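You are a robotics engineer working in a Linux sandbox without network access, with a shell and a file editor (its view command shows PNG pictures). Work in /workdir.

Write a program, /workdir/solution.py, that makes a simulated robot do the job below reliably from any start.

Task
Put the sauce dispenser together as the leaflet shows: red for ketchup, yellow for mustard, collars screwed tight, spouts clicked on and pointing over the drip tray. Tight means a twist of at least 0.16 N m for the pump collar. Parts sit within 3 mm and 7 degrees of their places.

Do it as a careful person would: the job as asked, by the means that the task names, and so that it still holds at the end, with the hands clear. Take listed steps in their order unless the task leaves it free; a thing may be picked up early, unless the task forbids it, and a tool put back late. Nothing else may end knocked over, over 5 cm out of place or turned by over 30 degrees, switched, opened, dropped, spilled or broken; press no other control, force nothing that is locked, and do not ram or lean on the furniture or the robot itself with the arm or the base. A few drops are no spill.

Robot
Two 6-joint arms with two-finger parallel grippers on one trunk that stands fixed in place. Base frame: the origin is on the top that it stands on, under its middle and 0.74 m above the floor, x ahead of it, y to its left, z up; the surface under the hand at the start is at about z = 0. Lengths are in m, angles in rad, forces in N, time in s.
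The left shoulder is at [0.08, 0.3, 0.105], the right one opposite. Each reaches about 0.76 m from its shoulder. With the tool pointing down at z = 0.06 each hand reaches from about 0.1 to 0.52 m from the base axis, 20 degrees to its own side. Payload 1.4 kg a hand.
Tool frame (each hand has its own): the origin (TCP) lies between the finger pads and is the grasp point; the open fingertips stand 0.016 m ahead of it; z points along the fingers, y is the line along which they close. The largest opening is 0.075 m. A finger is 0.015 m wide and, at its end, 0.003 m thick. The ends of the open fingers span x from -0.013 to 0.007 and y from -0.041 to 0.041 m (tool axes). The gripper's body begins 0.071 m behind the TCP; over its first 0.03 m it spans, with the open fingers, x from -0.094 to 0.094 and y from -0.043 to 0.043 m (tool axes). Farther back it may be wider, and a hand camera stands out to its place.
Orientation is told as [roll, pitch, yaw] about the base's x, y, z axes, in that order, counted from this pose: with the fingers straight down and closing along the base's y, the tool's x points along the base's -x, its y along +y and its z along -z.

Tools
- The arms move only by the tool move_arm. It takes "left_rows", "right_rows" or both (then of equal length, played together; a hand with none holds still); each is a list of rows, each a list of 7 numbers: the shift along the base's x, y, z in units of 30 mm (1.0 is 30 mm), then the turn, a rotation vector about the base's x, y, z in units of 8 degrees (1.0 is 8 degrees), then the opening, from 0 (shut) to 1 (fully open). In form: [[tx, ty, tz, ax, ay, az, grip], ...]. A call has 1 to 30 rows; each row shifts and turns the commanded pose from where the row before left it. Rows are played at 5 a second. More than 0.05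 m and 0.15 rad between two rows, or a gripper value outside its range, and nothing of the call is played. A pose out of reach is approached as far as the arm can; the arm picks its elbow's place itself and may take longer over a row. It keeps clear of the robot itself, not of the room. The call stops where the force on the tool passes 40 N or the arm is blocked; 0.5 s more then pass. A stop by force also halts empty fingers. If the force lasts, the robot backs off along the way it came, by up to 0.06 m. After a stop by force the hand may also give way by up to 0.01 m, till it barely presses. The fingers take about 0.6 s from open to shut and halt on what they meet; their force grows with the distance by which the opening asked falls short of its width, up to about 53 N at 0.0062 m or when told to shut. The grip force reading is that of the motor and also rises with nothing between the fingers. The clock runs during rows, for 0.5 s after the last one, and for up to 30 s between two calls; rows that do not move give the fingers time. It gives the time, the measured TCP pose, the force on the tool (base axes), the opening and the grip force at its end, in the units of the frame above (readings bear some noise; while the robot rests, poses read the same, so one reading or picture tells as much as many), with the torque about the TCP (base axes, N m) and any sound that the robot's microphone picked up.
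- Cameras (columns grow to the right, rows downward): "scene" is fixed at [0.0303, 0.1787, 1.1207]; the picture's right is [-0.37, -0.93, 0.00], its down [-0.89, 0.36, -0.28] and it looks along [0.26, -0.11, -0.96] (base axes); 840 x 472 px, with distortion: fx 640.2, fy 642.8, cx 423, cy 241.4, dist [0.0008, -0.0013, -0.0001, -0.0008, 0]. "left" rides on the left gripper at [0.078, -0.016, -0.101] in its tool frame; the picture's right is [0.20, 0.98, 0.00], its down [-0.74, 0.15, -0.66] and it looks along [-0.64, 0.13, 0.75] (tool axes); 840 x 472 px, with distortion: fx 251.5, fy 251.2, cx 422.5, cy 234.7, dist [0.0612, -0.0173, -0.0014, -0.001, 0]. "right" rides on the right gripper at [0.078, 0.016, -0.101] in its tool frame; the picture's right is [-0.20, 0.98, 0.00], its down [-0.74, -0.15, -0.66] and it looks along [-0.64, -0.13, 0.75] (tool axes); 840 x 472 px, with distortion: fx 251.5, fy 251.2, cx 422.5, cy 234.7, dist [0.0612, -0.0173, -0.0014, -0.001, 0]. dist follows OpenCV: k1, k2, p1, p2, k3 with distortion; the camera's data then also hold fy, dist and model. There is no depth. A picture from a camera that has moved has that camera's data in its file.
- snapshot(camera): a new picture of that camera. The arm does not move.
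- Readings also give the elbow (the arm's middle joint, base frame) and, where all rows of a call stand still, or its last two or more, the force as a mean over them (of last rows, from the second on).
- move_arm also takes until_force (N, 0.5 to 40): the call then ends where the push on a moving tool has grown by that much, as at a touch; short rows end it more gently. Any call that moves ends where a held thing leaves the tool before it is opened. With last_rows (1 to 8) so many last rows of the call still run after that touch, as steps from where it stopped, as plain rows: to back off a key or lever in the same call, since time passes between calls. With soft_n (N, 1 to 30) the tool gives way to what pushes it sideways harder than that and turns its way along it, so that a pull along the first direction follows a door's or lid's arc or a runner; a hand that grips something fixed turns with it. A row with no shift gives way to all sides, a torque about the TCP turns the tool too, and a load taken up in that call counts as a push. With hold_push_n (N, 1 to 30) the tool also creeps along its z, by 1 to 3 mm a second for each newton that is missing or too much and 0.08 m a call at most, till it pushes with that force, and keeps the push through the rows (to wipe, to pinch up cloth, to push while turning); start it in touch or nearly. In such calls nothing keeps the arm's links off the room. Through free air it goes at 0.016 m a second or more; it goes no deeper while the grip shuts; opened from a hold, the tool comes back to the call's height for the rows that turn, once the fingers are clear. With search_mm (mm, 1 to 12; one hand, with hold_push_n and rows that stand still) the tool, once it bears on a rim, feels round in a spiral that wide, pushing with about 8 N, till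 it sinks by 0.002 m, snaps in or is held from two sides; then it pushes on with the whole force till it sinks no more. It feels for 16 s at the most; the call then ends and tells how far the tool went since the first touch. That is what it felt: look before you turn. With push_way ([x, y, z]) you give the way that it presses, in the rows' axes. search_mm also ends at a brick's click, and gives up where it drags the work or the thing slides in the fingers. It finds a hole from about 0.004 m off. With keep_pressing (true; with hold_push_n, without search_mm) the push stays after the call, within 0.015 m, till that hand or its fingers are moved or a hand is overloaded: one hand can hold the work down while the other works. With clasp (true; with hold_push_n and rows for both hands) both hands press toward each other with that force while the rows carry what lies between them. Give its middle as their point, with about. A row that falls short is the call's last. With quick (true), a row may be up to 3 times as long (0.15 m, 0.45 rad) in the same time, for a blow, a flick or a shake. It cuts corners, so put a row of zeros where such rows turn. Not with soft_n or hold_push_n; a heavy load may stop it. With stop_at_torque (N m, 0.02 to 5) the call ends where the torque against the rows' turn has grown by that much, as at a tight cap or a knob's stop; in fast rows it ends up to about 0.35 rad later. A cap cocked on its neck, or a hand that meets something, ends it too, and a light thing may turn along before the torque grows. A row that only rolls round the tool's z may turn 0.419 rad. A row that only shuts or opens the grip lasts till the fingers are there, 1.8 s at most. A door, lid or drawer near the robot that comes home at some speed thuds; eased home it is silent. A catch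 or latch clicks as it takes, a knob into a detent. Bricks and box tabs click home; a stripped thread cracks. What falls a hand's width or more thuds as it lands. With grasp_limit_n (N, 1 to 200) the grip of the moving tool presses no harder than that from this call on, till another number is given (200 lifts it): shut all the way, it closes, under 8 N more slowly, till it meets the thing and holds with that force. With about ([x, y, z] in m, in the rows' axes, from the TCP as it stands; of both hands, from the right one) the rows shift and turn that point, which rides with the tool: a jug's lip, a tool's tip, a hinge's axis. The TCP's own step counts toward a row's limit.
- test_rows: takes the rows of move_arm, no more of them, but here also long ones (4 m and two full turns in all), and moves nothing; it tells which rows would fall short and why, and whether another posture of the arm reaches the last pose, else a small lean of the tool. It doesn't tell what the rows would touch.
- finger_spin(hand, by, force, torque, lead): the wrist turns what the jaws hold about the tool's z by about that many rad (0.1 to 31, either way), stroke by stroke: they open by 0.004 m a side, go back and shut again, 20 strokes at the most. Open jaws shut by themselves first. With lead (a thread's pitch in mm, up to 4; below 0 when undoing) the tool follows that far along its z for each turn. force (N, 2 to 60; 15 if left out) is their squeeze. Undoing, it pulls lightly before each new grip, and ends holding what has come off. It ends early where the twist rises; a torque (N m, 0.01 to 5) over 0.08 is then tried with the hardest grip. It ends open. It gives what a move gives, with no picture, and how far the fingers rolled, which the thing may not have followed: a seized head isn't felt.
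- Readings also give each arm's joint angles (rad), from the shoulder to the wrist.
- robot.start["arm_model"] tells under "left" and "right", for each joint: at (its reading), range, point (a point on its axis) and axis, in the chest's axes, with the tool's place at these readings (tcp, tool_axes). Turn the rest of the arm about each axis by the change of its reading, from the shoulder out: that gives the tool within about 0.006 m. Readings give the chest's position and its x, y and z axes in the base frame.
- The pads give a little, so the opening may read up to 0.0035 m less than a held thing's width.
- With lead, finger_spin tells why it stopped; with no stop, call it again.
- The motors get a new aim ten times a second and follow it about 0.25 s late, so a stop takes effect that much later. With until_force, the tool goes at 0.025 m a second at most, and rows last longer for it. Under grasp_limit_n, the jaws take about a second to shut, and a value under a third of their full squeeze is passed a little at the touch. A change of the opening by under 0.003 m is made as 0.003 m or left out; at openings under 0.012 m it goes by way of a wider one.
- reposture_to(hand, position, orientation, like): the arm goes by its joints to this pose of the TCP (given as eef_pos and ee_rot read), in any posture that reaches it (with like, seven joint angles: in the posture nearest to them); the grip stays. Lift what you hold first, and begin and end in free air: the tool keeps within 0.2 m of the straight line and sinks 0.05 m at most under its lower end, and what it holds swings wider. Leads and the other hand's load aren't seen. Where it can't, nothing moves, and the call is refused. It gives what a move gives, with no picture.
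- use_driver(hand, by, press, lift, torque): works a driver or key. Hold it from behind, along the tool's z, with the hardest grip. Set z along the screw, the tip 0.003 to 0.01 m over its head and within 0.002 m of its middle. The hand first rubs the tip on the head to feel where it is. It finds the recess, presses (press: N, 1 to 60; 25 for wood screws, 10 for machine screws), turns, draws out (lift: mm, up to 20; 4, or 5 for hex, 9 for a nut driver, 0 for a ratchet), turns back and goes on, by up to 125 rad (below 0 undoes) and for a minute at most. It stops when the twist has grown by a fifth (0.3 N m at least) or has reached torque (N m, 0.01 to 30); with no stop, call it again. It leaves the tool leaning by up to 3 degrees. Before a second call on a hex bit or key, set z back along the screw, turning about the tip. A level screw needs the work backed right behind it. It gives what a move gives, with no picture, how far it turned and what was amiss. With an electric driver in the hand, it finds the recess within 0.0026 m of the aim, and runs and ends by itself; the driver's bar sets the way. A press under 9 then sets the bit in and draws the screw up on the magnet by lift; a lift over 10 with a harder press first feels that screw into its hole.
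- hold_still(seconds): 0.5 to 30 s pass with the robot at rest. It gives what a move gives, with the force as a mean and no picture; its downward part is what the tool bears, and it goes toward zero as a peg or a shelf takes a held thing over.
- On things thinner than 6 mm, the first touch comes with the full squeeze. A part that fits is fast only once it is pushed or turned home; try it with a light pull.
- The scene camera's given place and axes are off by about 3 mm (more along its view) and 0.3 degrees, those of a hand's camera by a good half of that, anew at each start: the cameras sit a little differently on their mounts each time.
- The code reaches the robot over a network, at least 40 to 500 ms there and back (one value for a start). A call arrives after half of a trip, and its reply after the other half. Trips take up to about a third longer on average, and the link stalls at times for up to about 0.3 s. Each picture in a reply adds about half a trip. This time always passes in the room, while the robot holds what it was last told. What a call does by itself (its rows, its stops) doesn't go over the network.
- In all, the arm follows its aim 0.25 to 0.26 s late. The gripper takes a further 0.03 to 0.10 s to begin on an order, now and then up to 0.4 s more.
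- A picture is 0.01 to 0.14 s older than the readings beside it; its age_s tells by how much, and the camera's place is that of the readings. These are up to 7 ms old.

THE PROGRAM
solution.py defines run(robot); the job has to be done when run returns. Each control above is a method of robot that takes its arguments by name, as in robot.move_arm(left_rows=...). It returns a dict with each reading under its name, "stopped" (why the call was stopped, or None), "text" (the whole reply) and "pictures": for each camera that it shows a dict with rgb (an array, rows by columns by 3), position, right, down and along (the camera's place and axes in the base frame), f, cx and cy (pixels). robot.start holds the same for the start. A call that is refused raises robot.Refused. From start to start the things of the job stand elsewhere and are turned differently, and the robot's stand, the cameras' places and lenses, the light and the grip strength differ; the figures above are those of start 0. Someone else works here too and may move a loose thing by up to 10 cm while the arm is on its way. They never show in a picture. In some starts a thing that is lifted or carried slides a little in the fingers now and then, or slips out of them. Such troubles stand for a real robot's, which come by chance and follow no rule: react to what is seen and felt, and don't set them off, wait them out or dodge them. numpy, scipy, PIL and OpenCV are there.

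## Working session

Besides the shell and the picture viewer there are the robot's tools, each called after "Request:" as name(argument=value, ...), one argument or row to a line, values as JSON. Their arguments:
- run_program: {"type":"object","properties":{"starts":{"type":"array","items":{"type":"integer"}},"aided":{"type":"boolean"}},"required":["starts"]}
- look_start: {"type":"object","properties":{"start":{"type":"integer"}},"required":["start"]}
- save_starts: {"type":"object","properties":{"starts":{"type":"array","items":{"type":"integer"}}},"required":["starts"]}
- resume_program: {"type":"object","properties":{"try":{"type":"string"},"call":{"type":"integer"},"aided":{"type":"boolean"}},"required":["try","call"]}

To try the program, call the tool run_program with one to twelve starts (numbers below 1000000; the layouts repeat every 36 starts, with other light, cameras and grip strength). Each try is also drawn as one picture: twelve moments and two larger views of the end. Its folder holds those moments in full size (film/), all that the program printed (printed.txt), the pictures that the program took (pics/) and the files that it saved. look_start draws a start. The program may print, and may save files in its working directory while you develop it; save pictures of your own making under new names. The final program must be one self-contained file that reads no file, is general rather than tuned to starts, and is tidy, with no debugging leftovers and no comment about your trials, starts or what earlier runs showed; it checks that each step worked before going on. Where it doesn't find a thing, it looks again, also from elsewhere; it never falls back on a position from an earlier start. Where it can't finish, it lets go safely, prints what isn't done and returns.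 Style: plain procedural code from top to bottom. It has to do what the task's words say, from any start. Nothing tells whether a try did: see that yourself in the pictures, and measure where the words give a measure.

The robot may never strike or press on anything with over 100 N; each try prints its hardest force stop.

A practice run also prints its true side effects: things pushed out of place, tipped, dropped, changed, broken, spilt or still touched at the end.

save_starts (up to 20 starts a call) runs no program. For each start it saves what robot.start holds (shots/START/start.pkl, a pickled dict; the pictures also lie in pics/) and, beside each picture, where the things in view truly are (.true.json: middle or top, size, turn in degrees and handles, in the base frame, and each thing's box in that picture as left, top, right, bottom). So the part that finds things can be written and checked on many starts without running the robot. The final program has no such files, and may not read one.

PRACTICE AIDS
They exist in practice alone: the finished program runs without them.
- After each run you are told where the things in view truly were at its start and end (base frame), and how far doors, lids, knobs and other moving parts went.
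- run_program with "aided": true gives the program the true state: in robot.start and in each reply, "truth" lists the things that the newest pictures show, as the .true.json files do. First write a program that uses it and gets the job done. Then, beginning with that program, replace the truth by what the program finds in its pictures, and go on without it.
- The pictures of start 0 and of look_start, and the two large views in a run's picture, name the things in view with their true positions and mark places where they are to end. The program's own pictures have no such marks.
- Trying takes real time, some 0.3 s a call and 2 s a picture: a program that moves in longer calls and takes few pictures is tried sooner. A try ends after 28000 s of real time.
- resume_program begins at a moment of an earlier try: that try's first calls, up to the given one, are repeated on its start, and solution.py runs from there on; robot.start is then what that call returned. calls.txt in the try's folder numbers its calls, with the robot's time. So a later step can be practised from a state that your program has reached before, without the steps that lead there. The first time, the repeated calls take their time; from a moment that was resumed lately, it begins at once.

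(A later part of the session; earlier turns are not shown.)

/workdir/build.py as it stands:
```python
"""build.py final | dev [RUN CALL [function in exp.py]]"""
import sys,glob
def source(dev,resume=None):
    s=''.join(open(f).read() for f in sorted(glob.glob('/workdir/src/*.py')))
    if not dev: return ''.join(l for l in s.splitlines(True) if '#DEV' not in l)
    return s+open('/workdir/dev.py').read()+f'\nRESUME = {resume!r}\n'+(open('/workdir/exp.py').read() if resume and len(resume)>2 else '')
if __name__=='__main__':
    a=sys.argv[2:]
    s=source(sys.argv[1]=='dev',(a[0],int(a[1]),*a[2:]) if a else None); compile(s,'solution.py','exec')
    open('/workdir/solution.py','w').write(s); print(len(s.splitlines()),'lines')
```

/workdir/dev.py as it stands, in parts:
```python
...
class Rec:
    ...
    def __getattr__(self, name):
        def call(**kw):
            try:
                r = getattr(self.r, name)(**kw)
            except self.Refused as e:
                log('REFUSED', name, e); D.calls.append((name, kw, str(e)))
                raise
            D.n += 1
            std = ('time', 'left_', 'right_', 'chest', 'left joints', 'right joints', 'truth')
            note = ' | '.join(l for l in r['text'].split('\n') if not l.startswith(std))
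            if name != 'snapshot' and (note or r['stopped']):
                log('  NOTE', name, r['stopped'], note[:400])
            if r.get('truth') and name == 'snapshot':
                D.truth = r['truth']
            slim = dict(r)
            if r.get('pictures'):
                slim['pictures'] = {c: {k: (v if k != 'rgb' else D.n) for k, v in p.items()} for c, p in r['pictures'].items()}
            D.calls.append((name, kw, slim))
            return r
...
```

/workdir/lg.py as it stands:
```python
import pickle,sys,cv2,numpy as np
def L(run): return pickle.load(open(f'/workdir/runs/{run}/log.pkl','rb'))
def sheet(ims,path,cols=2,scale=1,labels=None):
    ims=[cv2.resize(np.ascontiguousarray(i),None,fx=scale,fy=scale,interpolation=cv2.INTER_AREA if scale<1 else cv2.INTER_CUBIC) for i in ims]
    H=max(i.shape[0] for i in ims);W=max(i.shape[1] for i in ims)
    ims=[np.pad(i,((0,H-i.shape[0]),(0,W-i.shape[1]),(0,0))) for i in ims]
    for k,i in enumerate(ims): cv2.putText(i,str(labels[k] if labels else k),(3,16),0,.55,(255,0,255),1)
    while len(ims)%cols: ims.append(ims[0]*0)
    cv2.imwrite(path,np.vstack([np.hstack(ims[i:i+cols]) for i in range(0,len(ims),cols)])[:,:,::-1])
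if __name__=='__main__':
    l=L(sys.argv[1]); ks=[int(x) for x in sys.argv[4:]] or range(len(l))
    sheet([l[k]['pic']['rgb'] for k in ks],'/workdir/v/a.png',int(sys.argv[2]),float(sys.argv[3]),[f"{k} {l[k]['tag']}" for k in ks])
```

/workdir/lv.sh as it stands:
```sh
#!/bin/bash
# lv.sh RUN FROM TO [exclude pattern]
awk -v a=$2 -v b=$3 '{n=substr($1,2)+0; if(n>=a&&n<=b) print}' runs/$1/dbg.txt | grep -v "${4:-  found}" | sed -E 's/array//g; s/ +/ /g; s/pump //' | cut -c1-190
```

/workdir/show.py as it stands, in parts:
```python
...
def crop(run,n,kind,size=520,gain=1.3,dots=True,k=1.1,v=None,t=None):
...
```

```bash
cd /workdir && for s in 17 25; do n=$(grep -n "DONE collar yellow" runs/023_start$s/dbg.txt | cut -d: -f1); tail -n +$n runs/023_start$s/dbg.txt | grep -v "press\|  found\|loose\|miss" | sed -E 's/array//g; s/ +/ /g; s/pump //' | cut -c1-200; echo; done
```

```text
[858 1435s] DONE collar yellow
[859 1435s] PICK spout left 1.59 tilt 30 30 at [0.268 0.202] to [0.39 0.094 0.164] 
[877 1462s] lifted 32.3 held 0.27 0.70 [-0.273 0.938 0.033 0.049 -0.527 -0.515] err [-0.6 4.7 -0.1 -0.4]
[879 1466s] refit dispenser [0.64 0.69 0.53 0.59 0.69]
[879 1466s] rod [0.033 0.145]
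[879 1466s] high bear 0.69 [ 0.628 2.954 -0.423 0.347 -0.03 0.077] held 0.68 0.69 [ 0.078 0.281 -0.233 0.007 0.086 0.139] rel (([ 0.9, -1. , 1.1]), 1) aim [0. 0. 0.]
[886 1474s] lined 1 3 1.1 bear 0.69 [ 0.587 3.31 -0.524 0.278 -0.056 0.042] held 0.67 0.70 [ 0.089 0.311 -0.246 0.024 0.047 0.082] rel (([ 0.6, -0.6, 1.3]), 2)
[891 1480s] sunk True [199.9, 196.7, 194.2, 191.5] [ 0.604 -1.435 -6.466] [ 1.22 -1.303 -6.466]
[892 1481s] lowered [-0.05 -0.076 1.34 ] [0.5, -0.7, 1.3]
[897 1486s] NOTE move_arm None heard: snap
[901 1492s] seated 0.73 [-0.512 -0.063 0.679 0.012 -0.677 0.517] bear 0.77 [0.217 2.633 0.173 0.162 0.107 0.068] ('spout', [0.355, 0.09, 0.178], -89.0, 0, [0.163, 0.193])
[901 1492s] DONE spout red
[902 1492s] PICK spout right 4.17 tilt 15 15 at [ 0.518 -0.096] to [ 0.24 -0.16 0. ] 
[918 1526s] lifted 32.4 held 0.26 0.67 [-0.125 2.278 -0.407 0.834 0.033 0.021] err [ 8.2 10.3 -0.7 18.5]
[929 1546s] set down [27.9, 25.6, 23.9, 23.3, 23.3] [ 0.236 -0.163 0.001]
[932 1549s] PICK spout right 1.43 tilt 30 30 at [ 0.236 -0.163] to [ 0.39 -0.026 0.164] 
[940 1561s] SETBACK the spout has been moved
[943 1565s] PICK spout left 1.62 tilt 33 33 at [ 0.26 -0.148] to [ 0.39 -0.026 0.164] 
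[962 1594s] refit spout [0.24 0.19 0.17 0.24 0.22 0.23 0.2 0.22 0.23]
[962 1594s] refit spout [0.28 0.2 0.24 0.23 0.15 0.26 0.22 0.14 0.23]
[962 1594s] slid? 0.24 0.28 [ 0.22 0.117 0.172 -0.461 -0.231 0.346]
[962 1594s] refit spout [0.32 0.2 0.24 0.17 0.25 0.23 0.25 0.23 0.24]
[962 1594s] slid? 0.28 0.32 [ 0.324 0.233 -0.006 -0.136 -0.031 0.411]
[962 1594s] lifted 32.8 held 0.19 0.24 [ 0.195 0.129 0.623 -0.627 -0.352 0.086] err [-20.6 -19.5 0.3 45.3]
[964 1599s] refit spout [0.41 0.26 0.16 0.17 0.23 0.21 0.12 0.28 0.11]
[964 1599s] slid? 0.22 0.41 [-0.173 0.728 -0.592 0.505 0.731 1.134]
[964 1599s] refit spout [0.38 0.13 0.28 0.23 0.28 0.28 0.19 0.25 0.27]
[964 1599s] rod [-0.132 0.496]
[964 1599s] high bear 0.70 [-0.095 0.001 0.221 -0.146 0.136 0.058] held 0.22 0.41 [ 0.054 0.492 -0.541 0.505 0.731 1.134] rel (([-10. , -27.7, 0.1]), 1) aim [0. 0. 0.]
[967 1602s] refit dispenser [0.65 0.64 0.58 0.56 0.61 0.63]
[967 1602s] refit spout [0.37 0.24 0.18 0.27 0.28 0.25 0.11 0.17 0.22]
[970 1606s] refit spout [0.34 0.31 0.25 0.32 0.28 0.29 0.24 0.23 0.24]
[972 1608s] refit spout [0.33 0.26 0.23 0.29 0.24 0.27 0.22 0.21 0.29]
[972 1608s] lined 2 3 1.0 bear 0.67 [-1.024 -0.707 0.162 -0.053 0.124 -0.022] held 0.36 0.33 [ 0.016 0.333 0.012 -0.179 -0.238 -0.065] rel (([-10.5, -27.1, -0.3]), 1)
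[977 1614s] sunk True [197.2, 193.0, 192.7, 186.8] [ 1.829 -0.2 -9.063] [ 0.953 -0.503 -9.063]
[978 1616s] lowered [0.316 0.262 0.537] [0.7, -0.8, 1.1]
[983 1620s] NOTE move_arm None heard: snap
[987 1627s] refit spout [0.46 0.33 0.29 0.45 0.48 0.47 0.34 0.36 0.49]
[987 1627s] seated 0.46 [-0.143 1.015 -0.058 -0.893 0.621 0.949] bear 0.75 [-1.455 -0.99 0.514 -0.075 0.153 -0.002] ('spout', [0.367, -0.001, 0.177], -140.0, 1, [0.161, 0.194])
[987 1627s] DONE spout yellow
[988 1632s] cpu 66 rss 467

[829 1320s] DONE collar yellow
[830 1320s] PICK spout left 4.81 tilt 39 39 at [0.59 0.011] to [0.482 0.142 0.164] 
[838 1333s] NOTE move_arm stopped in row 5 (left hand): the force on the tool passed its limit at 40 N (the readings are from after the stop); the commanded pose is now the measured one stops so far: 
[838 1335s] SETBACK the hand can't get to the spout
[839 1335s] NOTE move_arm None stops so far: 1, the hardest at 40 N
[840 1336s] NOTE reposture_to None stops so far: 1, the hardest at 40 N
[841 1337s] NOTE move_arm None stops so far: 1, the hardest at 40 N
[842 1339s] PICK spout left 5.85 tilt 42 42 at [0.588 0.009] to [0.482 0.142 0.164] 
[843 1339s] NOTE move_arm None stops so far: 1, the hardest at 40 N
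[844 1341s] NOTE move_arm None stops so far: 1, the hardest at 40 N
[846 1343s] NOTE reposture_to None stops so far: 1, the hardest at 40 N
[847 1344s] NOTE move_arm None stops so far: 1, the hardest at 40 N
[848 1346s] NOTE move_arm None stops so far: 1, the hardest at 40 N
[849 1347s] NOTE move_arm None stops so far: 1, the hardest at 40 N
[850 1348s] NOTE reposture_to None stops so far: 1, the hardest at 40 N
[851 1349s] NOTE move_arm None stops so far: 1, the hardest at 40 N
[852 1351s] NOTE move_arm None stops so far: 1, the hardest at 40 N
[853 1352s] NOTE move_arm None stops so far: 1, the hardest at 40 N
[855 1354s] NOTE move_arm None stops so far: 1, the hardest at 40 N
[856 1356s] NOTE move_arm None stops so far: 1, the hardest at 40 N
[857 1357s] NOTE move_arm None stops so far: 1, the hardest at 40 N
[858 1359s] lifted 32.3 held 0.49 0.71 [-0.842 0.567 -0.231 0.134 0.353 -0.825] err [-1.2 -4.5 0.1 1.2]
[859 1359s] NOTE move_arm None stops so far: 1, the hardest at 40 N
[860 1364s] rod [-0.22 0.942]
[860 1364s] high bear 0.72 [-1.612 1.339 0.14 0.082 0.164 0.092] held 0.65 0.73 [-0.03 0.353 -0.041 0.025 -0.117 -0.513] rel (([-0.5, -2.1, -0.5]), 1) aim [0. 0. 0.]
[861 1364s] NOTE reposture_to None stops so far: 1, the hardest at 40 N
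[862 1366s] NOTE move_arm None stops so far: 1, the hardest at 40 N
[863 1367s] slid? 0.66 0.78 [-0.067 0.299 -0.032 0.04 -0.098 -0.6 ]
[864 1367s] NOTE move_arm None stops so far: 1, the hardest at 40 N
[865 1369s] NOTE move_arm None stops so far: 1, the hardest at 40 N
[866 1370s] NOTE move_arm None stops so far: 1, the hardest at 40 N
[868 1372s] NOTE move_arm None stops so far: 1, the hardest at 40 N
[869 1373s] NOTE move_arm None stops so far: 1, the hardest at 40 N
[871 1374s] NOTE reposture_to None stops so far: 1, the hardest at 40 N
[872 1376s] NOTE move_arm None stops so far: 1, the hardest at 40 N
[873 1377s] NOTE move_arm None stops so far: 1, the hardest at 40 N
[874 1378s] NOTE move_arm None stops so far: 1, the hardest at 40 N
[875 1380s] lined 3 8 1.0 bear 0.71 [-1.663 0.234 0.099 0.045 0.162 0.001] held 0.72 0.71 [ 0.133 0.175 -0.039 0.018 -0.202 -0.302] rel (([-0.9, -2. , -0.1]), 1)
[876 1380s] NOTE move_arm None stops so far: 1, the hardest at 40 N
[877 1381s] NOTE move_arm None stops so far: 1, the hardest at 40 N
[877 1382s] sunk True [188.4] [ 1.01 -0.699 -6.022] [ 1.476 -0.221 -6.022]
[878 1382s] NOTE move_arm None stops so far: 1, the hardest at 40 N
[878 1384s] lowered [ 0.423 -0.485 0.582] [0.3, -0.6, 1.3]
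[879 1384s] NOTE move_arm None stops so far: 1, the hardest at 40 N
[880 1385s] NOTE move_arm None stops so far: 1, the hardest at 40 N
[881 1386s] NOTE move_arm None stops so far: 1, the hardest at 40 N
[882 1388s] NOTE move_arm None stops so far: 1, the hardest at 40 N
[883 1389s] NOTE move_arm None heard: snap | stops so far: 1, the hardest at 40 N
[884 1390s] NOTE move_arm None stops so far: 1, the hardest at 40 N
[885 1392s] NOTE move_arm None stops so far: 1, the hardest at 40 N
[886 1393s] NOTE move_arm None stops so far: 1, the hardest at 40 N
[887 1395s] seated 0.75 [-0.013 0.364 0.298 0.28 -0.184 -0.422] bear 0.80 [-2.225 -0.756 -0.053 0.019 0.225 0.018] ('spout', [0.457, 0.167, 0.178], -137.0, 0, [0.163, 0.193])
[887 1395s] DONE spout red
[888 1395s] PICK spout right 4.69 tilt 9 9 at [0.475 0.01 ] to [ 0.16 -0.08 0. ] 
[889 1395s] NOTE move_arm None stops so far: 1, the hardest at 40 N
[890 1409s] NOTE move_arm None stops so far: 1, the hardest at 40 N
[891 1411s] NOTE reposture_to None stops so far: 1, the hardest at 40 N
[892 1412s] NOTE move_arm None stops so far: 1, the hardest at 40 N
[894 1418s] NOTE reposture_to None stops so far: 1, the hardest at 40 N
[895 1419s] NOTE move_arm None stops so far: 1, the hardest at 40 N
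[896 1420s] NOTE move_arm None stops so far: 1, the hardest at 40 N
[898 1422s] NOTE move_arm None stops so far: 1, the hardest at 40 N
[899 1424s] NOTE move_arm None stops so far: 1, the hardest at 40 N
[900 1425s] NOTE move_arm None stops so far: 1, the hardest at 40 N
[901 1426s] NOTE reposture_to None stops so far: 1, the hardest at 40 N
[902 1427s] NOTE move_arm None stops so far: 1, the hardest at 40 N
[903 1428s] NOTE move_arm None stops so far: 1, the hardest at 40 N
[904 1430s] NOTE move_arm None stops so far: 1, the hardest at 40 N
[905 1431s] NOTE move_arm None stops so far: 1, the hardest at 40 N
[906 1433s] NOTE move_arm None stops so far: 1, the hardest at 40 N
[907 1435s] lifted 33.1 held 0.47 0.70 [-0.514 -0.466 -0.066 -0.485 -0.123 0.471] err [ 2.1 7.5 -0.9 12.2]
[908 1435s] NOTE move_arm None stops so far: 1, the hardest at 40 N
[909 1442s] slid? 0.56 0.69 [ 0.16 -0.015 -0.323 -0.407 0.49 0.078]
[910 1442s] NOTE reposture_to None stops so far: 1, the hardest at 40 N
[911 1443s] NOTE move_arm None stops so far: 1, the hardest at 40 N
[912 1445s] NOTE move_arm None stops so far: 1, the hardest at 40 N
[913 1446s] NOTE move_arm None stops so far: 1, the hardest at 40 N
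[914 1448s] NOTE move_arm None stops so far: 1, the hardest at 40 N
[915 1449s] NOTE move_arm None stops so far: 1, the hardest at 40 N
[916 1450s] NOTE move_arm None stops so far: 1, the hardest at 40 N
[917 1451s] NOTE move_arm None stops so far: 1, the hardest at 40 N
[918 1452s] NOTE move_arm None stops so far: 1, the hardest at 40 N
[919 1453s] NOTE move_arm None stops so far: 1, the hardest at 40 N
[919 1454s] set down [27.8, 24.6, 23.9, 23.8, 23.7] [ 0.159 -0.082 0.001]
[920 1454s] NOTE move_arm None stops so far: 1, the hardest at 40 N
[921 1456s] NOTE move_arm None stops so far: 1, the hardest at 40 N
[922 1458s] PICK spout left 1.33 tilt 24 24 at [ 0.159 -0.082] to [0.397 0.057 0.164] 
[923 1458s] NOTE move_arm None stops so far: 1, the hardest at 40 N
[924 1463s] NOTE move_arm None stops so far: 1, the hardest at 40 N
[925 1464s] NOTE reposture_to None stops so far: 1, the hardest at 40 N
[926 1465s] NOTE move_arm None stops so far: 1, the hardest at 40 N
[928 1470s] NOTE reposture_to None stops so far: 1, the hardest at 40 N
[929 1472s] NOTE move_arm None stops so far: 1, the hardest at 40 N
[930 1474s] NOTE move_arm None stops so far: 1, the hardest at 40 N
[932 1476s] NOTE move_arm None stops so far: 1, the hardest at 40 N
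[933 1478s] NOTE move_arm None stops so far: 1, the hardest at 40 N
[934 1479s] NOTE move_arm None stops so far: 1, the hardest at 40 N
[935 1480s] NOTE move_arm None stops so far: 1, the hardest at 40 N
[936 1482s] refit spout [0.44 0.48 0.48 0.37 0.38 0.37 0.39 0.31 0.43]
[936 1482s] refit spout [0.45 0.35 0.46 0.41 0.4 0.4 0.47 0.42 0.47]
[936 1482s] lifted 33.1 held 0.30 0.44 [ 0.761 0.258 0.808 -0.56 -0.19 0.524] err [-13.4 -2.5 0.6 20.4]
[937 1482s] NOTE move_arm None stops so far: 1, the hardest at 40 N
[938 1487s] rod [0.376 0.539]
[938 1487s] high bear 0.70 [-0.733 0.167 1.072 -0.375 -0.018 -0.132] held 0.50 0.52 [ 0.43 0.076 -0.173 0.037 0.022 -0.104] rel (([-9.2, -9.7, 0. ]), 0) aim [0. 0. 0.]
[939 1487s] NOTE reposture_to None stops so far: 1, the hardest at 40 N
[940 1488s] NOTE move_arm None stops so far: 1, the hardest at 40 N
[942 1490s] NOTE move_arm None stops so far: 1, the hardest at 40 N
[943 1492s] NOTE move_arm None stops so far: 1, the hardest at 40 N
[944 1493s] NOTE move_arm None stops so far: 1, the hardest at 40 N
[945 1494s] NOTE move_arm None stops so far: 1, the hardest at 40 N
[946 1495s] refit spout [0.48 0.41 0.56 0.5 0.44 0.42 0.51 0.53 0.34]
[946 1495s] lined 1 4 1.0 bear 0.67 [-0.696 0.279 1.18 -0.337 0.029 -0.1 ] held 0.47 0.56 [-0.036 0.89 0.596 1.732 1.935 -9.309] rel (([-9.5, -9.4, -0.1]), 0)
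[947 1495s] NOTE move_arm None stops so far: 1, the hardest at 40 N
[948 1497s] NOTE move_arm None stops so far: 1, the hardest at 40 N
[949 1498s] NOTE move_arm None stops so far: 1, the hardest at 40 N
[950 1500s] NOTE move_arm None stops so far: 1, the hardest at 40 N
[951 1501s] NOTE move_arm None stops so far: 1, the hardest at 40 N
[952 1502s] NOTE move_arm None stops so far: 1, the hardest at 40 N
[952 1503s] sunk False [198.4, 197.7, 195.4, 195.4, 195.2] [-1.301 0.732 -0.286] [-0.101 0.483 -0.286]
[953 1503s] NOTE move_arm None stops so far: 1, the hardest at 40 N
[954 1505s] refit spout [0.5 0.44 0.44 0.43 0.52 0.43 0.49 0.56 0.4 ]
[954 1505s] high bear 0.70 [-0.85 0.24 1.1 -0.385 -0.006 -0.164] held 0.48 0.56 [ -0.825 1.686 0.863 0.167 0.127 -10.855] rel (([-9.8, -9.2, -0.6]), 1) aim [ 0.377 -0.722 0.244]
[955 1505s] NOTE move_arm None stops so far: 1, the hardest at 40 N
[957 1507s] NOTE move_arm None stops so far: 1, the hardest at 40 N
[958 1508s] NOTE move_arm None stops so far: 1, the hardest at 40 N
[959 1510s] lined 1 2 0.8 bear 0.69 [-0.813 -0.022 1.144 -0.303 -0.023 -0.134] held 0.50 0.57 [ 0.607 -0.042 -0.276 0.075 0.066 0.348] rel (([-8.9, -9.1, -0.3]), 0)
[960 1510s] NOTE move_arm None stops so far: 1, the hardest at 40 N
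[961 1511s] NOTE move_arm None stops so far: 1, the hardest at 40 N
[962 1513s] NOTE move_arm None stops so far: 1, the hardest at 40 N
[963 1514s] NOTE move_arm None stops so far: 1, the hardest at 40 N
[964 1515s] NOTE move_arm None stops so far: 1, the hardest at 40 N
[965 1516s] NOTE move_arm None stops so far: 1, the hardest at 40 N
[965 1517s] sunk True [200.1, 198.5, 198.0, 191.1, 188.8] [ 1.753 -1.363 -7.904] [ 2.033 -1.428 -7.904]
[966 1517s] NOTE move_arm None stops so far: 1, the hardest at 40 N
[966 1519s] lowered [-0.906 -0.043 0.104] [1.9, -1.9, 2.7]
[967 1519s] NOTE move_arm None stops so far: 1, the hardest at 40 N
[968 1520s] NOTE move_arm None stops so far: 1, the hardest at 40 N
[969 1521s] NOTE move_arm None stops so far: 1, the hardest at 40 N
[970 1522s] NOTE move_arm None stops so far: 1, the hardest at 40 N
[971 1524s] NOTE move_arm None stops so far: 1, the hardest at 40 N
[972 1525s] NOTE move_arm None heard: snap | stops so far: 1, the hardest at 40 N
[973 1526s] NOTE move_arm None stops so far: 1, the hardest at 40 N
[974 1527s] NOTE move_arm None stops so far: 1, the hardest at 40 N
[975 1528s] NOTE move_arm None stops so far: 1, the hardest at 40 N
[976 1530s] refit spout [0.52 0.51 0.48 0.33 0.38 0.5 0.48 0.52 0.51]
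[976 1530s] seated 0.52 [-0.449 0.594 -1.112 -0.327 0.004 0.014] bear 0.78 [-1.388 -0.366 1.59 -0.234 0.118 -0.214] ('spout', [0.38, 0.09, 0.177], -156.0, 2, [0.16, 0.194])
[976 1530s] DONE spout yellow
[977 1530s] NOTE move_arm None stops so far: 1, the hardest at 40 N
[977 1536s] cpu 65 rss 466
```

```bash
cd /workdir && sed -i "s/'chest', 'left joints'/'chest', 'stops so far', 'left joints'/" dev.py && sed -i 's/| grep -v "${4:-  found}"/| grep -v "None stops so far\\|${4:-  found}"/' lv.sh && ./lv.sh 023_start17 902 962 "refit\|NOTE" | grep "loose\|miss"; ./lv.sh 023_start25 888 936 "refit\|NOTE"| grep "loose\|miss"; python3 show.py 023_start17 | tr ' ' '\n' | tail -22 | tr '\n' ' '; python3 show.py 023_start25 | tr ' ' '\n' | tail -22 | tr '\n' ' '
```

```text
[907 1513s] loose spout 0.61 0.73 [-0.384 -1.01 0. ] err [-0.9 3.8 0. -0.8]
[910 1516s] loose spout 0.62 0.75 [-2.266 1.827 0. ] err [-3. 5.7 0. -0.5]
[915 1522s] miss [ 0.125 0.795 -0.545]
[935 1555s] loose spout 0.34 0.55 [ 2.469 -1.385 0. ] err [-10.7 -9.7 -0. 26. ]
[940 1561s] loose spout 0.27 0.34 [20.833 16.339 0. ] err [-22. -19.6 1. 46.2]
[948 1578s] loose spout 0.35 0.42 [ 3.951 -1.15 0. ] err [-18. -19.6 -0. 45.8]
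[952 1582s] loose spout 0.27 0.44 [-1.061 0.147 0. ] err [-19. -19.3 -0. 45.5]
[959 1591s] miss [-0.495 -0.347 0.867]
[893 1418s] loose spout 0.53 0.72 [-5.416 1.762 0. ] err [-4.9 3.4 0. 0.6]
[897 1422s] loose spout 0.51 0.81 [-2.091 1.304 0. ] err [-5. 3.4 0. -0.3]
[904 1431s] miss [ 0.229 0.069 -1.319]
[927 1470s] loose spout 0.37 0.46 [ 2.92 -5.516 0. ] err [-10.5 -5.6 -0. 19.4]
[931 1476s] loose spout 0.31 0.49 [-1.815 2.086 0. ] err [-13.3 -3.6 -0. 21.1]
[933 1479s] miss [ 0.071 0.373 -0.422]
722:screw 756:screw 786:screw 827:screw 858:screw 864:loose 867:loose 877:held 879:high 886:hover 901:seated 907:loose 910:loose 918:held 935:loose 940:loose 948:loose 952:loose 962:held 964:high 972:hover 987:seated 701:screw 731:screw 765:screw 806:screw 829:screw 833:loose 845:loose 854:loose 858:held 860:high 875:hover 887:seated 893:loose 897:loose 907:held 927:loose 931:loose 936:held 938:high 946:hover 959:hover 976:seated 
```

```bash
cd /workdir && cat > t.py <<'EOF'
from cp import *
ims=[];lab=[]
for run,n in (('023_start17',910),('023_start17',918),('023_start17',935),('023_start17',987),('023_start25',897),('023_start25',907),('023_start25',927),('023_start25',976)):
    ims.append(crop(run,n,'spout',400,1.2,k=1.5)); lab.append(f'{run[4:]} {n}')
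sheet(ims,'v/a.png',4,1,lab)
EOF
python3 t.py
```

```text
(no output)
```

View /workdir/v/a.png

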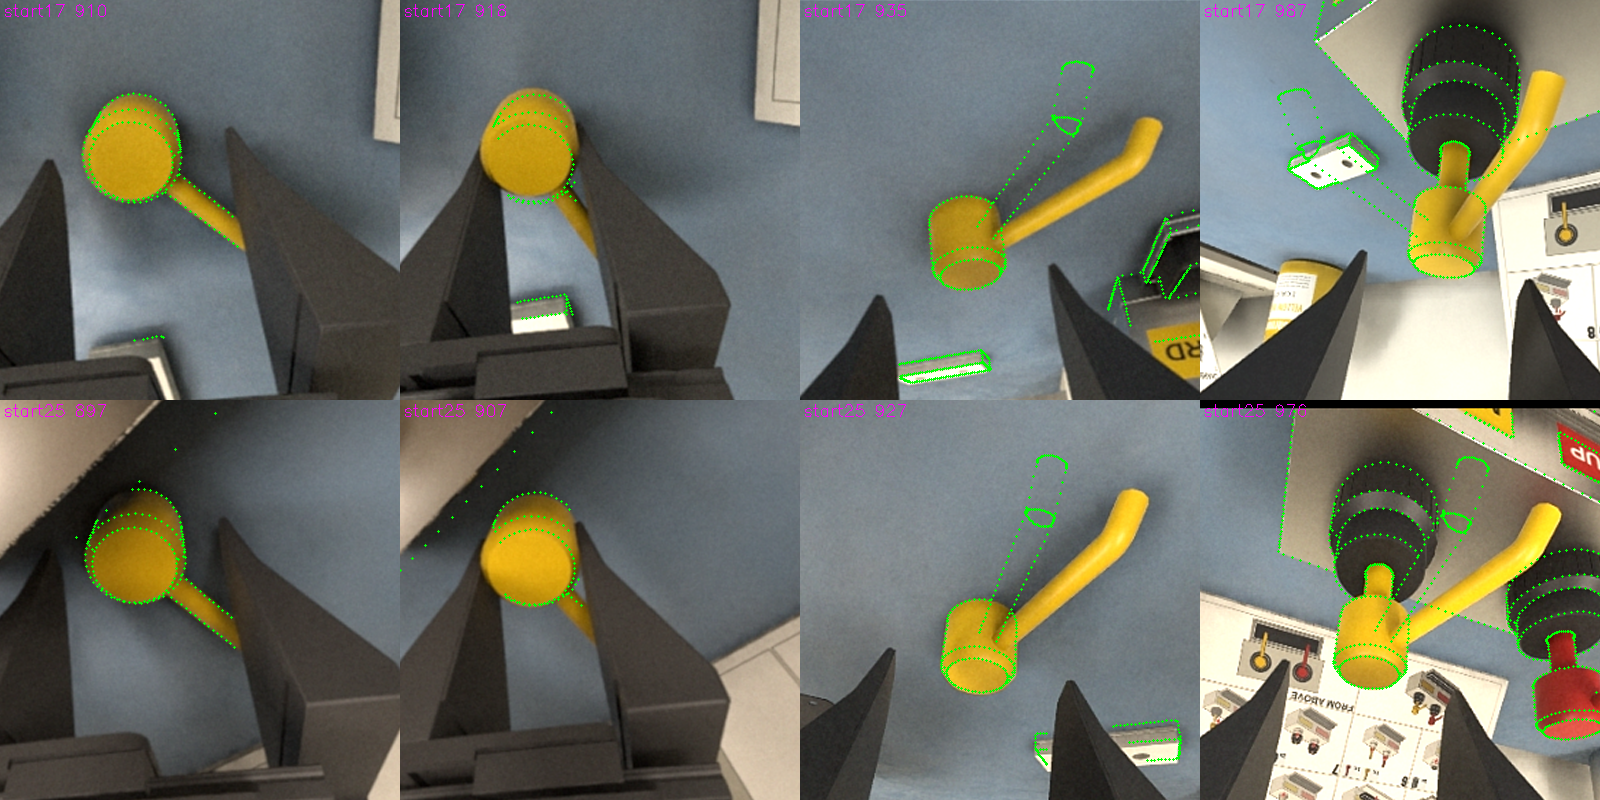

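```bash
cd /workdir && cat runs/023_start3/dbg.txt | cut -c1-150 | head -20; python3 show.py 023_start3; python3 show.py 023_start3 $(python3 show.py 023_start3 | sed 's/:scene//g') -r; ./lv.sh 023_start7 45 420 "refit\|  found\|slid\|miss\|  high\|  sunk" | cut -c1-150 | head -70
```

```text
[14 19s]   found spout red [1.08 0.91 0.86 0.8 ] [0.495 0.323] err [-0.9  1.4 -0.  -0.4]
[14 19s]   found spout yellow [1.31 1.02 1.01 0.93] [ 0.341 -0.319] err [ 2.1  1.5 -0.  -0.5]
[14 19s]   found rest None [1.76 1.76 0.97] [ 0.297 -0.168] err [ 0.3  1.7 -0.   0. ]
[14 19s]   found collar None [1.51] [ 0.172 -0.109] err [ 0.2  1.4 -0. ]
[14 19s]   found barrel None [0.75] [0.55  0.334] err [-59.6 -26.1  -0.5]
[14 19s]   found ball None [1.36 1.34] [ 0.276 -0.04 ] err [ 0.   1.  -0.5]
[14 19s]   found ball None [1.34] [ 0.441 -0.085] err [ 0.   1.  -0.5]
[14 19s]   found spring None [1.23 1.13] [0.368 0.294] err [1. 1. 0.]
[14 19s]   found spring None [1.13] [0.376 0.409] err [0. 1. 0.]
[14 19s] SETBACK the dispenser is nowhere to be seen
[18 30s] cpu 6 rss 205
9:scene 14:scene
[50 77s] calibration [0.73 0.72 0.77 0.83 0.75 0.61 0.8 0.81 0.8 0.72 0.75 0.77 0.74] {'left': (([ 0.72, -0.43, -0. , -0.22, -2.31, 0.58]), ([ 3.7, 5.
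[51 77s] PICK barrel left 8.75 tilt 33 33 at [0.619 0.356] to [0.36 0.16 0. ] 
[55 99s] loose barrel 0.63 0.88 [-1.895 -0.152 0. ] err [ 3.5 3.7 -0.5]
[58 102s] loose barrel 0.65 0.85 [-0.997 -0.855 0. ] err [ 2.5 2.9 -0.5]
[66 109s] lifted 34.8 held 0.48 0.88 [-0.603 -0.509 0.413 -0.71 -0.419 -0.014] err [2.5 1.7 0.1]
[75 120s] set down [102.6, 101.7, 101.6] [0.358 0.161 0.001]
[78 124s] lost rest None 0.0 0.87 [0.837 0.403]
[78 124s] PICK tray left 6.88 tilt 54 54 at [0.779 0.312] to [0.343 0.249 0.005] 
[81 131s] loose tray 0.49 0.72 [-0.212 -1.962 0. ] err [ 0.1 -0.1 1.3 0.3]
[89 138s] loose tray 0.42 0.57 [-0.635 1.302 0. ] err [-0.5 1.2 1.3 1.8]
[99 148s] lifted 2.0 held 0.16 0.57 [-0.135 -0.179 -0.597 -0.014 0.087 -0.388] err [ 0.7 2.9 0. -0.1]
[100 148s] NOTE move_arm stopped in row 6 (left hand): the held thing left the tool; the commanded pose is now the measured one stopped in row 6 (left
[100 151s] SETBACK the tray slipped out of the fingers
[104 155s] PICK tray left 4.06 tilt 45 45 at [0.69 0.338] to [0.343 0.249 0.005] 
[107 158s] loose tray 0.51 0.53 [ 0.962 -2.27 0. ] err [2.6 2. 1.3 0.9]
[111 162s] loose tray 0.3 0.3 [ 1.568 -3.51 0. ] err [ 4.1 -1.5 1.3 0.1]
[111 162s] SETBACK the tray is no longer where it was
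[112 162s] PICK tray left 3.92 tilt 33 33 at [0.684 0.333] to [0.343 0.249 0.005] 
[115 165s] loose tray 0.55 0.73 [3.875 4.856 0. ] err [-0. 3.9 1.3 0.5]
[118 168s] loose tray 0.48 0.54 [ 6.316 -3.495 -0. ] err [6.3 0.4 1.3 0.5]
[118 168s] SETBACK the hand can't get to the tray
[120 169s] PICK tray left 5.85 tilt 51 51 at [0.694 0.334] to [0.343 0.249 0.005] 
[124 173s] loose tray 0.39 0.65 [-5.305 3.633 0. ] err [1. 4.1 1.3 0.1]
[134 184s] loose tray 0.25 0.51 [-3. 0.493 0. ] err [-2. 4.6 1.3 0.7]
[140 189s] lifted 2.0 held 0.60 0.76 [-0.068 -0.742 0.365 -0.418 -0.177 -0.295] err [-1.6 3.6 2.7 0. ]
[159 209s] lined 3 10 1.1 bear 0.57 [-1.082 -2.222 0.504 -0.441 -0.209 0.14 ] held 0.82 0.84 [-0.305 -0.197 0.069 0.099 -0.082 -0.041] rel (([-4.6, -1
[170 222s] 4.3 (([-4.3, -1.7, 0.2]), 5) ('drip tray', [0.342, 0.252, 0.02], 9.0, 5, [0.007, 0.034])
[184 234s] lined 2 8 1.0 bear 0.58 [-0.942 -1.841 0.442 -0.468 -0.252 0.207] held 0.82 0.81 [ 0.115 0.003 -0.021 -0.09 -0.115 -0.078] rel (([-4.6, -1.
[200 252s] 0.3 (([-4.6, -3. , -1.6]), 9) ('drip tray', [0.342, 0.252, 0.019], 9.0, 9, [0.004, 0.033])
[211 261s] lined 2 5 0.3 bear 0.59 [-0.899 -1.665 0.438 -0.413 -0.192 0.22 ] held 0.78 0.79 [ 0.013 0.05 -0.056 -0.213 -0.055 -0.009] rel (([-4.9, -2.
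[222 274s] 3.9 (([-5. , -2.1, -0.4]), 6) ('drip tray', [0.342, 0.252, 0.02], 9.0, 6, [0.006, 0.033])
[232 282s] lined 2 4 0.8 bear 0.63 [-1.006 -2.357 0.426 -0.501 -0.087 0.17 ] held 0.78 0.78 [ 0.032 0.07 -0.142 -0.292 0.413 0.006] rel (([-5.3, -1.6,
[248 300s] 0.4 (([-4.7, -1.7, -1.6]), 9) ('drip tray', [0.342, 0.253, 0.019], 9.0, 9, [0.004, 0.033])
[250 301s] SETBACK the tray won't go into its recess
[265 321s] set down [34.4, 33.9] [ 0.399 -0.202 0.01 ]
[268 324s] PICK tray left 3.51 tilt 30 30 at [ 0.399 -0.202] to [0.343 0.249 0.005] 
[271 328s] loose tray 0.55 0.71 [ 2.567 -9.466 0. ] err [ 2.4 -5.4 1.3 0.2]
[276 333s] loose tray 0.53 0.77 [-2.097 1.888 0. ] err [ 0.3 -3.5 1.3 0.6]
[286 342s] lifted 2.2 held 0.36 0.71 [ 0.243 1.31 0.332 -1.42 -1.105 0.248] err [ 1.2 -2.6 2.8 -0.2]
[297 357s] lined 1 4 1.0 bear 0.70 [ 0.851 -1.929 0.227 -0.448 -0.259 0.218] held 0.83 0.82 [-0.016 0.034 0.062 -0.138 0.03 0.115] rel (([ 0. , 0.7, -
[312 374s] 1.4 (([ 0.1, 1.8, -0.7]), 3) ('drip tray', [0.342, 0.247, 0.019], 8.0, 3, [0.004, 0.034])
[323 382s] lined 2 5 0.6 bear 0.70 [ 0.933 -1.918 0.298 -0.385 -0.321 0.192] held 0.78 0.81 [-0.081 0.139 0.059 -0.182 -0.671 -0.018] rel (([ 0.1, 0.3
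[334 395s] 2.5 (([-0.4, 2. , -1. ]), 2) ('drip tray', [0.343, 0.246, 0.019], 9.0, 2, [0.004, 0.034])
[341 400s] lined 1 2 0.9 bear 0.74 [ 0.807 -1.59 0.237 -0.414 -0.284 0.188] held 0.81 0.78 [-0.018 0.057 0.066 0.035 -0.374 0.089] rel (([ 0.3, 0.7, -
[357 418s] -6.4 (([0.4, 0.1, 0.8]), 3) ('drip tray', [0.341, 0.25, 0.021], 8.0, 3, [0.009, 0.033])
[374 430s] lined 4 8 1.0 bear 0.65 [ 1.091 -1.37 0.279 -0.748 -0.114 0.246] held 0.77 0.72 [-0.196 0.148 -0.1 -0.127 0.06 -0.185] rel (([-0.4, 0.3, 0.
[387 446s] 6.5 (([-1.3, 1.6, -0.8]), 2) ('drip tray', [0.34, 0.246, 0.018], 9.0, 2, [0.004, 0.033])
[390 449s] seated 0.82 [ 0.373 -0.09 -1.823 -0.365 0.009 -0.51 ] bear 0.75 [ 0.897 -2.245 1.218 -0.644 -0.471 0.342] ('drip tray', [0.34, 0.246, 0.015
[390 449s] DONE tray front
[391 449s] PICK barrel left 1.07 tilt 24 24 at [0.358 0.161] to [0.271 0.322 0.031] 
[394 454s] loose barrel 0.65 0.7 [1.381 0.924 0. ] err [ 4.1 -0.1 -0.5]
[397 457s] loose barrel 0.64 0.61 [-0.419 0.426 0. ] err [ 3.7 0.3 -0.5]
[402 462s] lifted 35.2 held 0.42 0.71 [-0.75 -0.409 0.355 -1.386 0.056 -0.005] err [ 2.1 -1. 1.3]
[413 472s] lined 2 4 0.7 bear 0.84 [ 1.313 -1.297 0.406 -0.248 -0.263 0.238] held 0.79 0.80 [-0.146 0.198 0.167 -0.157 0.048 0.006] rel (([-0.6, -0.1,
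```

View /workdir/v/a.png

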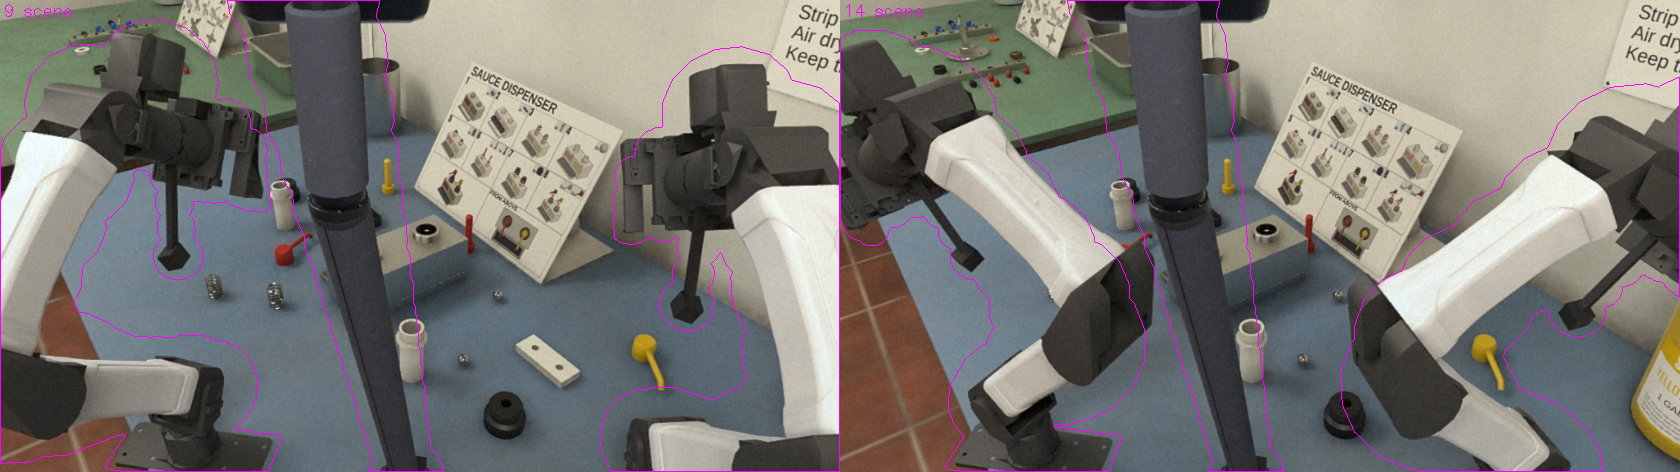

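```bash
cd /workdir && ./lv.sh 023_start7 420 620 "refit\|  found\|slid\|miss \|  high\|lined" | cut -c1-160 | head -50; cat src/h_calib.py
```

```text
[424 486s] lowered [-1.042 -0.344 1.33 ] [0.3, -0.2, 0.0]
[427 489s] seated 0.82 [-0.109 -0.25 0.173 0.33 -0.373 -0. ] bear 0.75 [ 1.29 -0.893 0.595 -0.391 -0.345 0.06 ] ('barrel', [0.268, 0.319, 0.078], -135.0, 0, [0.
[427 489s] DONE barrel red
[428 489s] PICK barrel left 1.89 tilt 45 45 at [ 0.276 -0.264] to [0.39 0.341 0.031] 
[431 495s] loose barrel 0.23 0.29 [-36.857 4.775 0. ] err [ 7.1 -12.8 -0.5]
[431 495s] SETBACK the barrel is no longer where it was
[432 495s] PICK barrel left 2.25 tilt 36 54 at [ 0.336 -0.094] to [0.39 0.341 0.031] lying
[436 502s] loose barrel 0.42 0.33 [-10.02 24.463 -0. ] err [49.2 84.2 1.1]
[436 502s] SETBACK the barrel has been moved
[437 502s] PICK barrel left 2.72 tilt 31 66 at [ 0.326 -0.07 ] to [0.39 0.341 0.031] lying
[441 506s] loose barrel 0.46 0.54 [ 0.524 6.006 -0. ] err [52. 87.7 1.1]
[446 511s] loose barrel 0.59 0.46 [-0.465 0.989 -0. ] err [51.4 88.9 1.1]
[454 519s] SETBACK the fingers missed the barrel
[474 548s] lost ball None 0.05 4.0 [ 0.274 -0.181]
[474 548s] lost rest None -0.09 3.15 [ 0.269 -0.258]
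[474 548s] PICK barrel left 2.28 tilt 42 45 at [ 0.272 -0.235] to [0.39 0.341 0.031] lying
[480 563s] loose barrel 0.05 0.48 [ 6.344 0.195 -0. ] err [ 5.9 -7. 1.1]
[480 563s] SETBACK the barrel is no longer where it was
[481 563s] PICK barrel right 3.88 tilt 34 57 at [ 0.186 -0.191] to [0.16 0.08 0. ] lying
[486 581s] NOTE move_arm stopped in row 7 (right hand): the force on the tool passed its limit at 40 N (the readings are from after the stop); the commanded pos
[486 583s] SETBACK no free way for the arm
[487 583s] PICK barrel right 4.17 tilt 26 75 at [ 0.186 -0.191] to [ 0.28 -0. 0. ] lying
[491 597s] loose barrel 0.47 0.54 [22.279 35.754 0. ] err [-2.4 -1.6 1.1]
[491 597s] SETBACK the barrel has been moved
[492 597s] PICK barrel right 3.72 tilt 39 51 at [ 0.208 -0.156] to [0.16 0.08 0. ] lying
[496 611s] loose barrel 0.49 0.52 [-0.592 5.458 0. ] err [-4.6 2.7 1.1]
[500 615s] loose barrel 0.48 0.44 [0.43 2.308 0. ] err [-5.2 4.3 1.1]
[509 624s] lifted 35.0 held 0.36 0.66 [ 2.921 -2.984 0.579 2.665 1.801 -0.093] err [-3.2 0.7 3.9]
[520 640s] set down [97.2, 97.0, 96.8] [0.159 0.082 0.003]
[523 643s] PICK barrel left 1.05 tilt 21 21 at [0.159 0.082] to [0.39 0.341 0.031] 
[528 655s] loose barrel 0.54 0.31 [ 1.597 -5.063 0. ] err [ 2. -3.9 -0.5]
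[532 658s] loose barrel 0.52 0.34 [0.247 0.557 0. ] err [ 2.3 -3.4 -0.5]
[537 663s] lifted 35.0 held 0.28 0.48 [-0.83 0.141 -0.103 -0.569 0.436 0.002] err [ 2.2 -2.2 -0.9]
[549 676s] sunk True [207.0, 203.5, 199.6, 196.9] [-0.192 0.231 -7.938] [ 0.517 -0.051 -7.938]
[551 679s] lowered [ 0.268 0.225 52.195] [-1.4, 0.1, 4.4]
[551 679s] SETBACK the barrel jams
[563 694s] set down [106.6, 102.8, 100.7, 100.6, 100.5] [ 0.237 0.123 -0. ]
[566 697s] PICK barrel left 1.09 tilt 21 21 at [0.238 0.122] to [0.39 0.341 0.031] 
[569 700s] loose barrel 0.55 0.44 [-0.535 1.452 0. ] err [ 2. -1.3 -0.5]
[572 703s] loose barrel 0.56 0.36 [-0.045 -0.049 0. ] err [ 2. -1.3 -0.5]
[577 708s] lifted 34.5 held 0.31 0.52 [-0.687 -0.116 0.017 -0.744 -0.075 0.001] err [ 2. -0.9 0. ]
[594 724s] sunk True [206.6, 203.6, 201.0, 198.2] [ 0.119 -0.078 -6.265] [ 0.542 -0.213 -6.265]
[596 727s] lowered [-0.403 -0.167 53.324] [-1.8, 0.7, 4.0]
[596 727s] SETBACK the barrel jams
[607 741s] set down [103.9, 101.9, 101.8, 101.6] [0.239 0.122 0.001]
[610 748s] cpu 82 rss 469


# ---------------------------------------------------------------- calibrating the arms

def landmarks():
    return [t for t in S.things if t.state == "loose" and t.kind not in ("spring", "ball")]


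def tool_error(hand, q, calibration):
    return true_links(hand, q, calibration)[-1][:3, 3] - links(hand, q)[-1][:3, 3]


def guess_wrist(hand, views):
    """Tries the wrist's joint offsets on a grid, for those that lay the map best over the pictures' edges."""
    scorers = [(view, *edge_scorer(view, landmarks())) for view in views]

    def calibration_for(offsets):
        calibration = np.r_[0, 0, 0, offsets, np.zeros(9)]
        calibration[6:9] = -tool_error(hand, S.home[hand], calibration)
        return calibration

    def merit(calibration):
        total = 0
        for view, points, rate in scorers:
            view.T = camera_at(hand, view.q, calibration)
            total += rate(project(view, points))
        return total

    best = np.zeros(3)
    for steps in (np.arange(-7.5, 7.6, 1.5), np.arange(-1, 1.1, 0.5)):
        grid = best + np.array(np.meshgrid(steps, steps, steps)).reshape(3, -1).T * DEG
        best = max(grid, key=lambda offsets: merit(calibration_for(offsets)))
    return calibration_for(best)


def adjust_all(views, reaches):
    """Fits the arms, the scene camera and the things' places to all pictures together.

    Gives for each picture the share of the expected edges that it confirms.
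    """
    things = landmarks()
    first = {"left": 0, "right": 15, "scene": 30, "things": 36, "views": 36 + 3 * len(things)}
    doubt = np.r_[ARM_DOUBT, ARM_DOUBT, [4 * MM] * 3, [0.3 * DEG] * 3, [10 * MM, 10 * MM, 5 * DEG] * len(things),
                  ([0.5 * MM] * 3 + [0.15 * DEG] * 3) * len(views)]
    belief = np.diag(doubt ** -2.0)
    for hand in SIDE:  # at the start, the tool is about where it is read
        J = np.zeros((3, len(doubt)))
        J[:, first[hand]:first[hand] + 15] = np.array([tool_error(hand, S.home[hand], e) - tool_error(hand, S.home[hand], 0 * e)
                                                       for e in np.eye(15) * 1e-5]).T / 1e-5
        belief += J.T @ J / (4 * MM) ** 2
    x = np.zeros(len(doubt))
    x[:36] = np.r_[S.calibration["left"], S.calibration["right"], S.scene_error]
    before = [thing.T for thing in things]

    def camera(k, x):
        view, at = views[k], first[views[k].camera]
        if view.camera == "scene":
            return nudged(view.given, x[at:at + 6])
        return nudged(camera_at(view.camera, view.q, x[at:at + 15]), x[first["views"] + 6 * k:][:6])

    for reach in reaches:
        blocks, matches = [], []
        for k, view in enumerate(views):
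            view.T = camera(k, x)
            columns = np.r_[first[view.camera] + np.arange(6 if view.camera == "scene" else 15), first["views"] + 6 * k + np.arange(6)]
            moves = np.array([difference(camera(k, x + 1e-5 * (np.arange(len(x)) == c)), view.T) for c in columns]).T / 1e-5
            within = min(reach, 3) if view.camera == "scene" else reach
            found = [(n, edge_terms(view, thing, thing.T[:3, 3], within)) for n, thing in enumerate(things)]
            found = [(n, terms) for n, terms in found if terms]
            for n, terms in found:
                lever = things[n].T[:3, 3] - view.T[:3, 3]
                J = -terms.J @ np.vstack([moves[:3] + np.cross(moves[3:].T, lever).T, moves[3:]])
                blocks.append((terms, within, np.c_[J, terms.J[:, [0, 1, 5]]], np.r_[columns, first["things"] + 3 * n + np.arange(3)]))
            matches.append(confirmed([terms for _, terms in found]))
        step = np.zeros(len(x))
        for _ in range(4):
            H, g = belief.copy(), -belief @ x
            for terms, within, J, columns in blocks:
                weighted = J.T * robust(terms, terms.offsets - J @ step[columns], within) * 0.3
                H[np.ix_(columns, columns)] += weighted @ J
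                g[columns] += weighted @ terms.offsets
            step = np.linalg.solve(H, g)
        x += step
        for n, thing in enumerate(things):
            dx, dy, spin = x[first["things"] + 3 * n:][:3]
            thing.T = nudged(before[n], np.array([dx, dy, 0, 0, 0, spin]))
    S.calibration, S.scene_error = {"left": x[:15], "right": x[15:30]}, x[30:36]
    return matches


def lookouts(hand, target):
    """Joint readings from which the hand's camera sees the target from above, in varied postures."""
    toward = target[:2] - base_of(hand)[:2]
    near = np.clip(norm(toward) - 0.16, 0.14, 0.4)
    for swing, out, height, tilt, roll in ((0, 0, 0.25, 20, 0), (0.45, 0.08, 0.22, 25, -55), (-0.45, 0.08, 0.22, 25, 55),
                                           (0.15, 0.12, 0.22, 30, -10), (-0.3, -0.05, 0.2, 10, 10), (0.5, 0, 0.2, 15, 0),
                                           (0, -0.08, 0.3, 30, 30), (0.2, -0.1, 0.26, 20, -30)):
        swung = shift(*base_of(hand)) @ turn("z", np.arctan2(toward[1], toward[0]) + swing * SIDE[hand])
        T = swung @ shift(max(near + out, 0.14), 0, height) @ turn("y", -(tilt + np.arange(0, 25, 5)) * DEG) @ DOWN @ turn("z", -roll * SIDE[hand] * DEG)
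        q = joints_for(hand, T)
        q = q[joint_room(q) > 0.08]
        if len(q) and clearance(hand, q[:1], FULL_OPENING)[0] > 35 * MM:
            yield q[0]


def calibrate(scene_views):
    views = list(scene_views)
    for hand in SIDE:
        own = []
        for q in lookouts(hand, middle_of(S.dispenser)):
            if len(own) < 5 and travel(hand, q):
                own.append(look(hand))
        park(hand)
        S.calibration[hand] = guess_wrist(hand, own)
        views += own
    matches = adjust_all(views, (10, 7, 5, 3, 2, 2))
    log("calibration", np.round(matches, 2), {h: (np.round(c[:6] / DEG, 2), np.round(c[6:12] / MM, 1)) for h, c in S.calibration.items()})  #DEV
    return views
```

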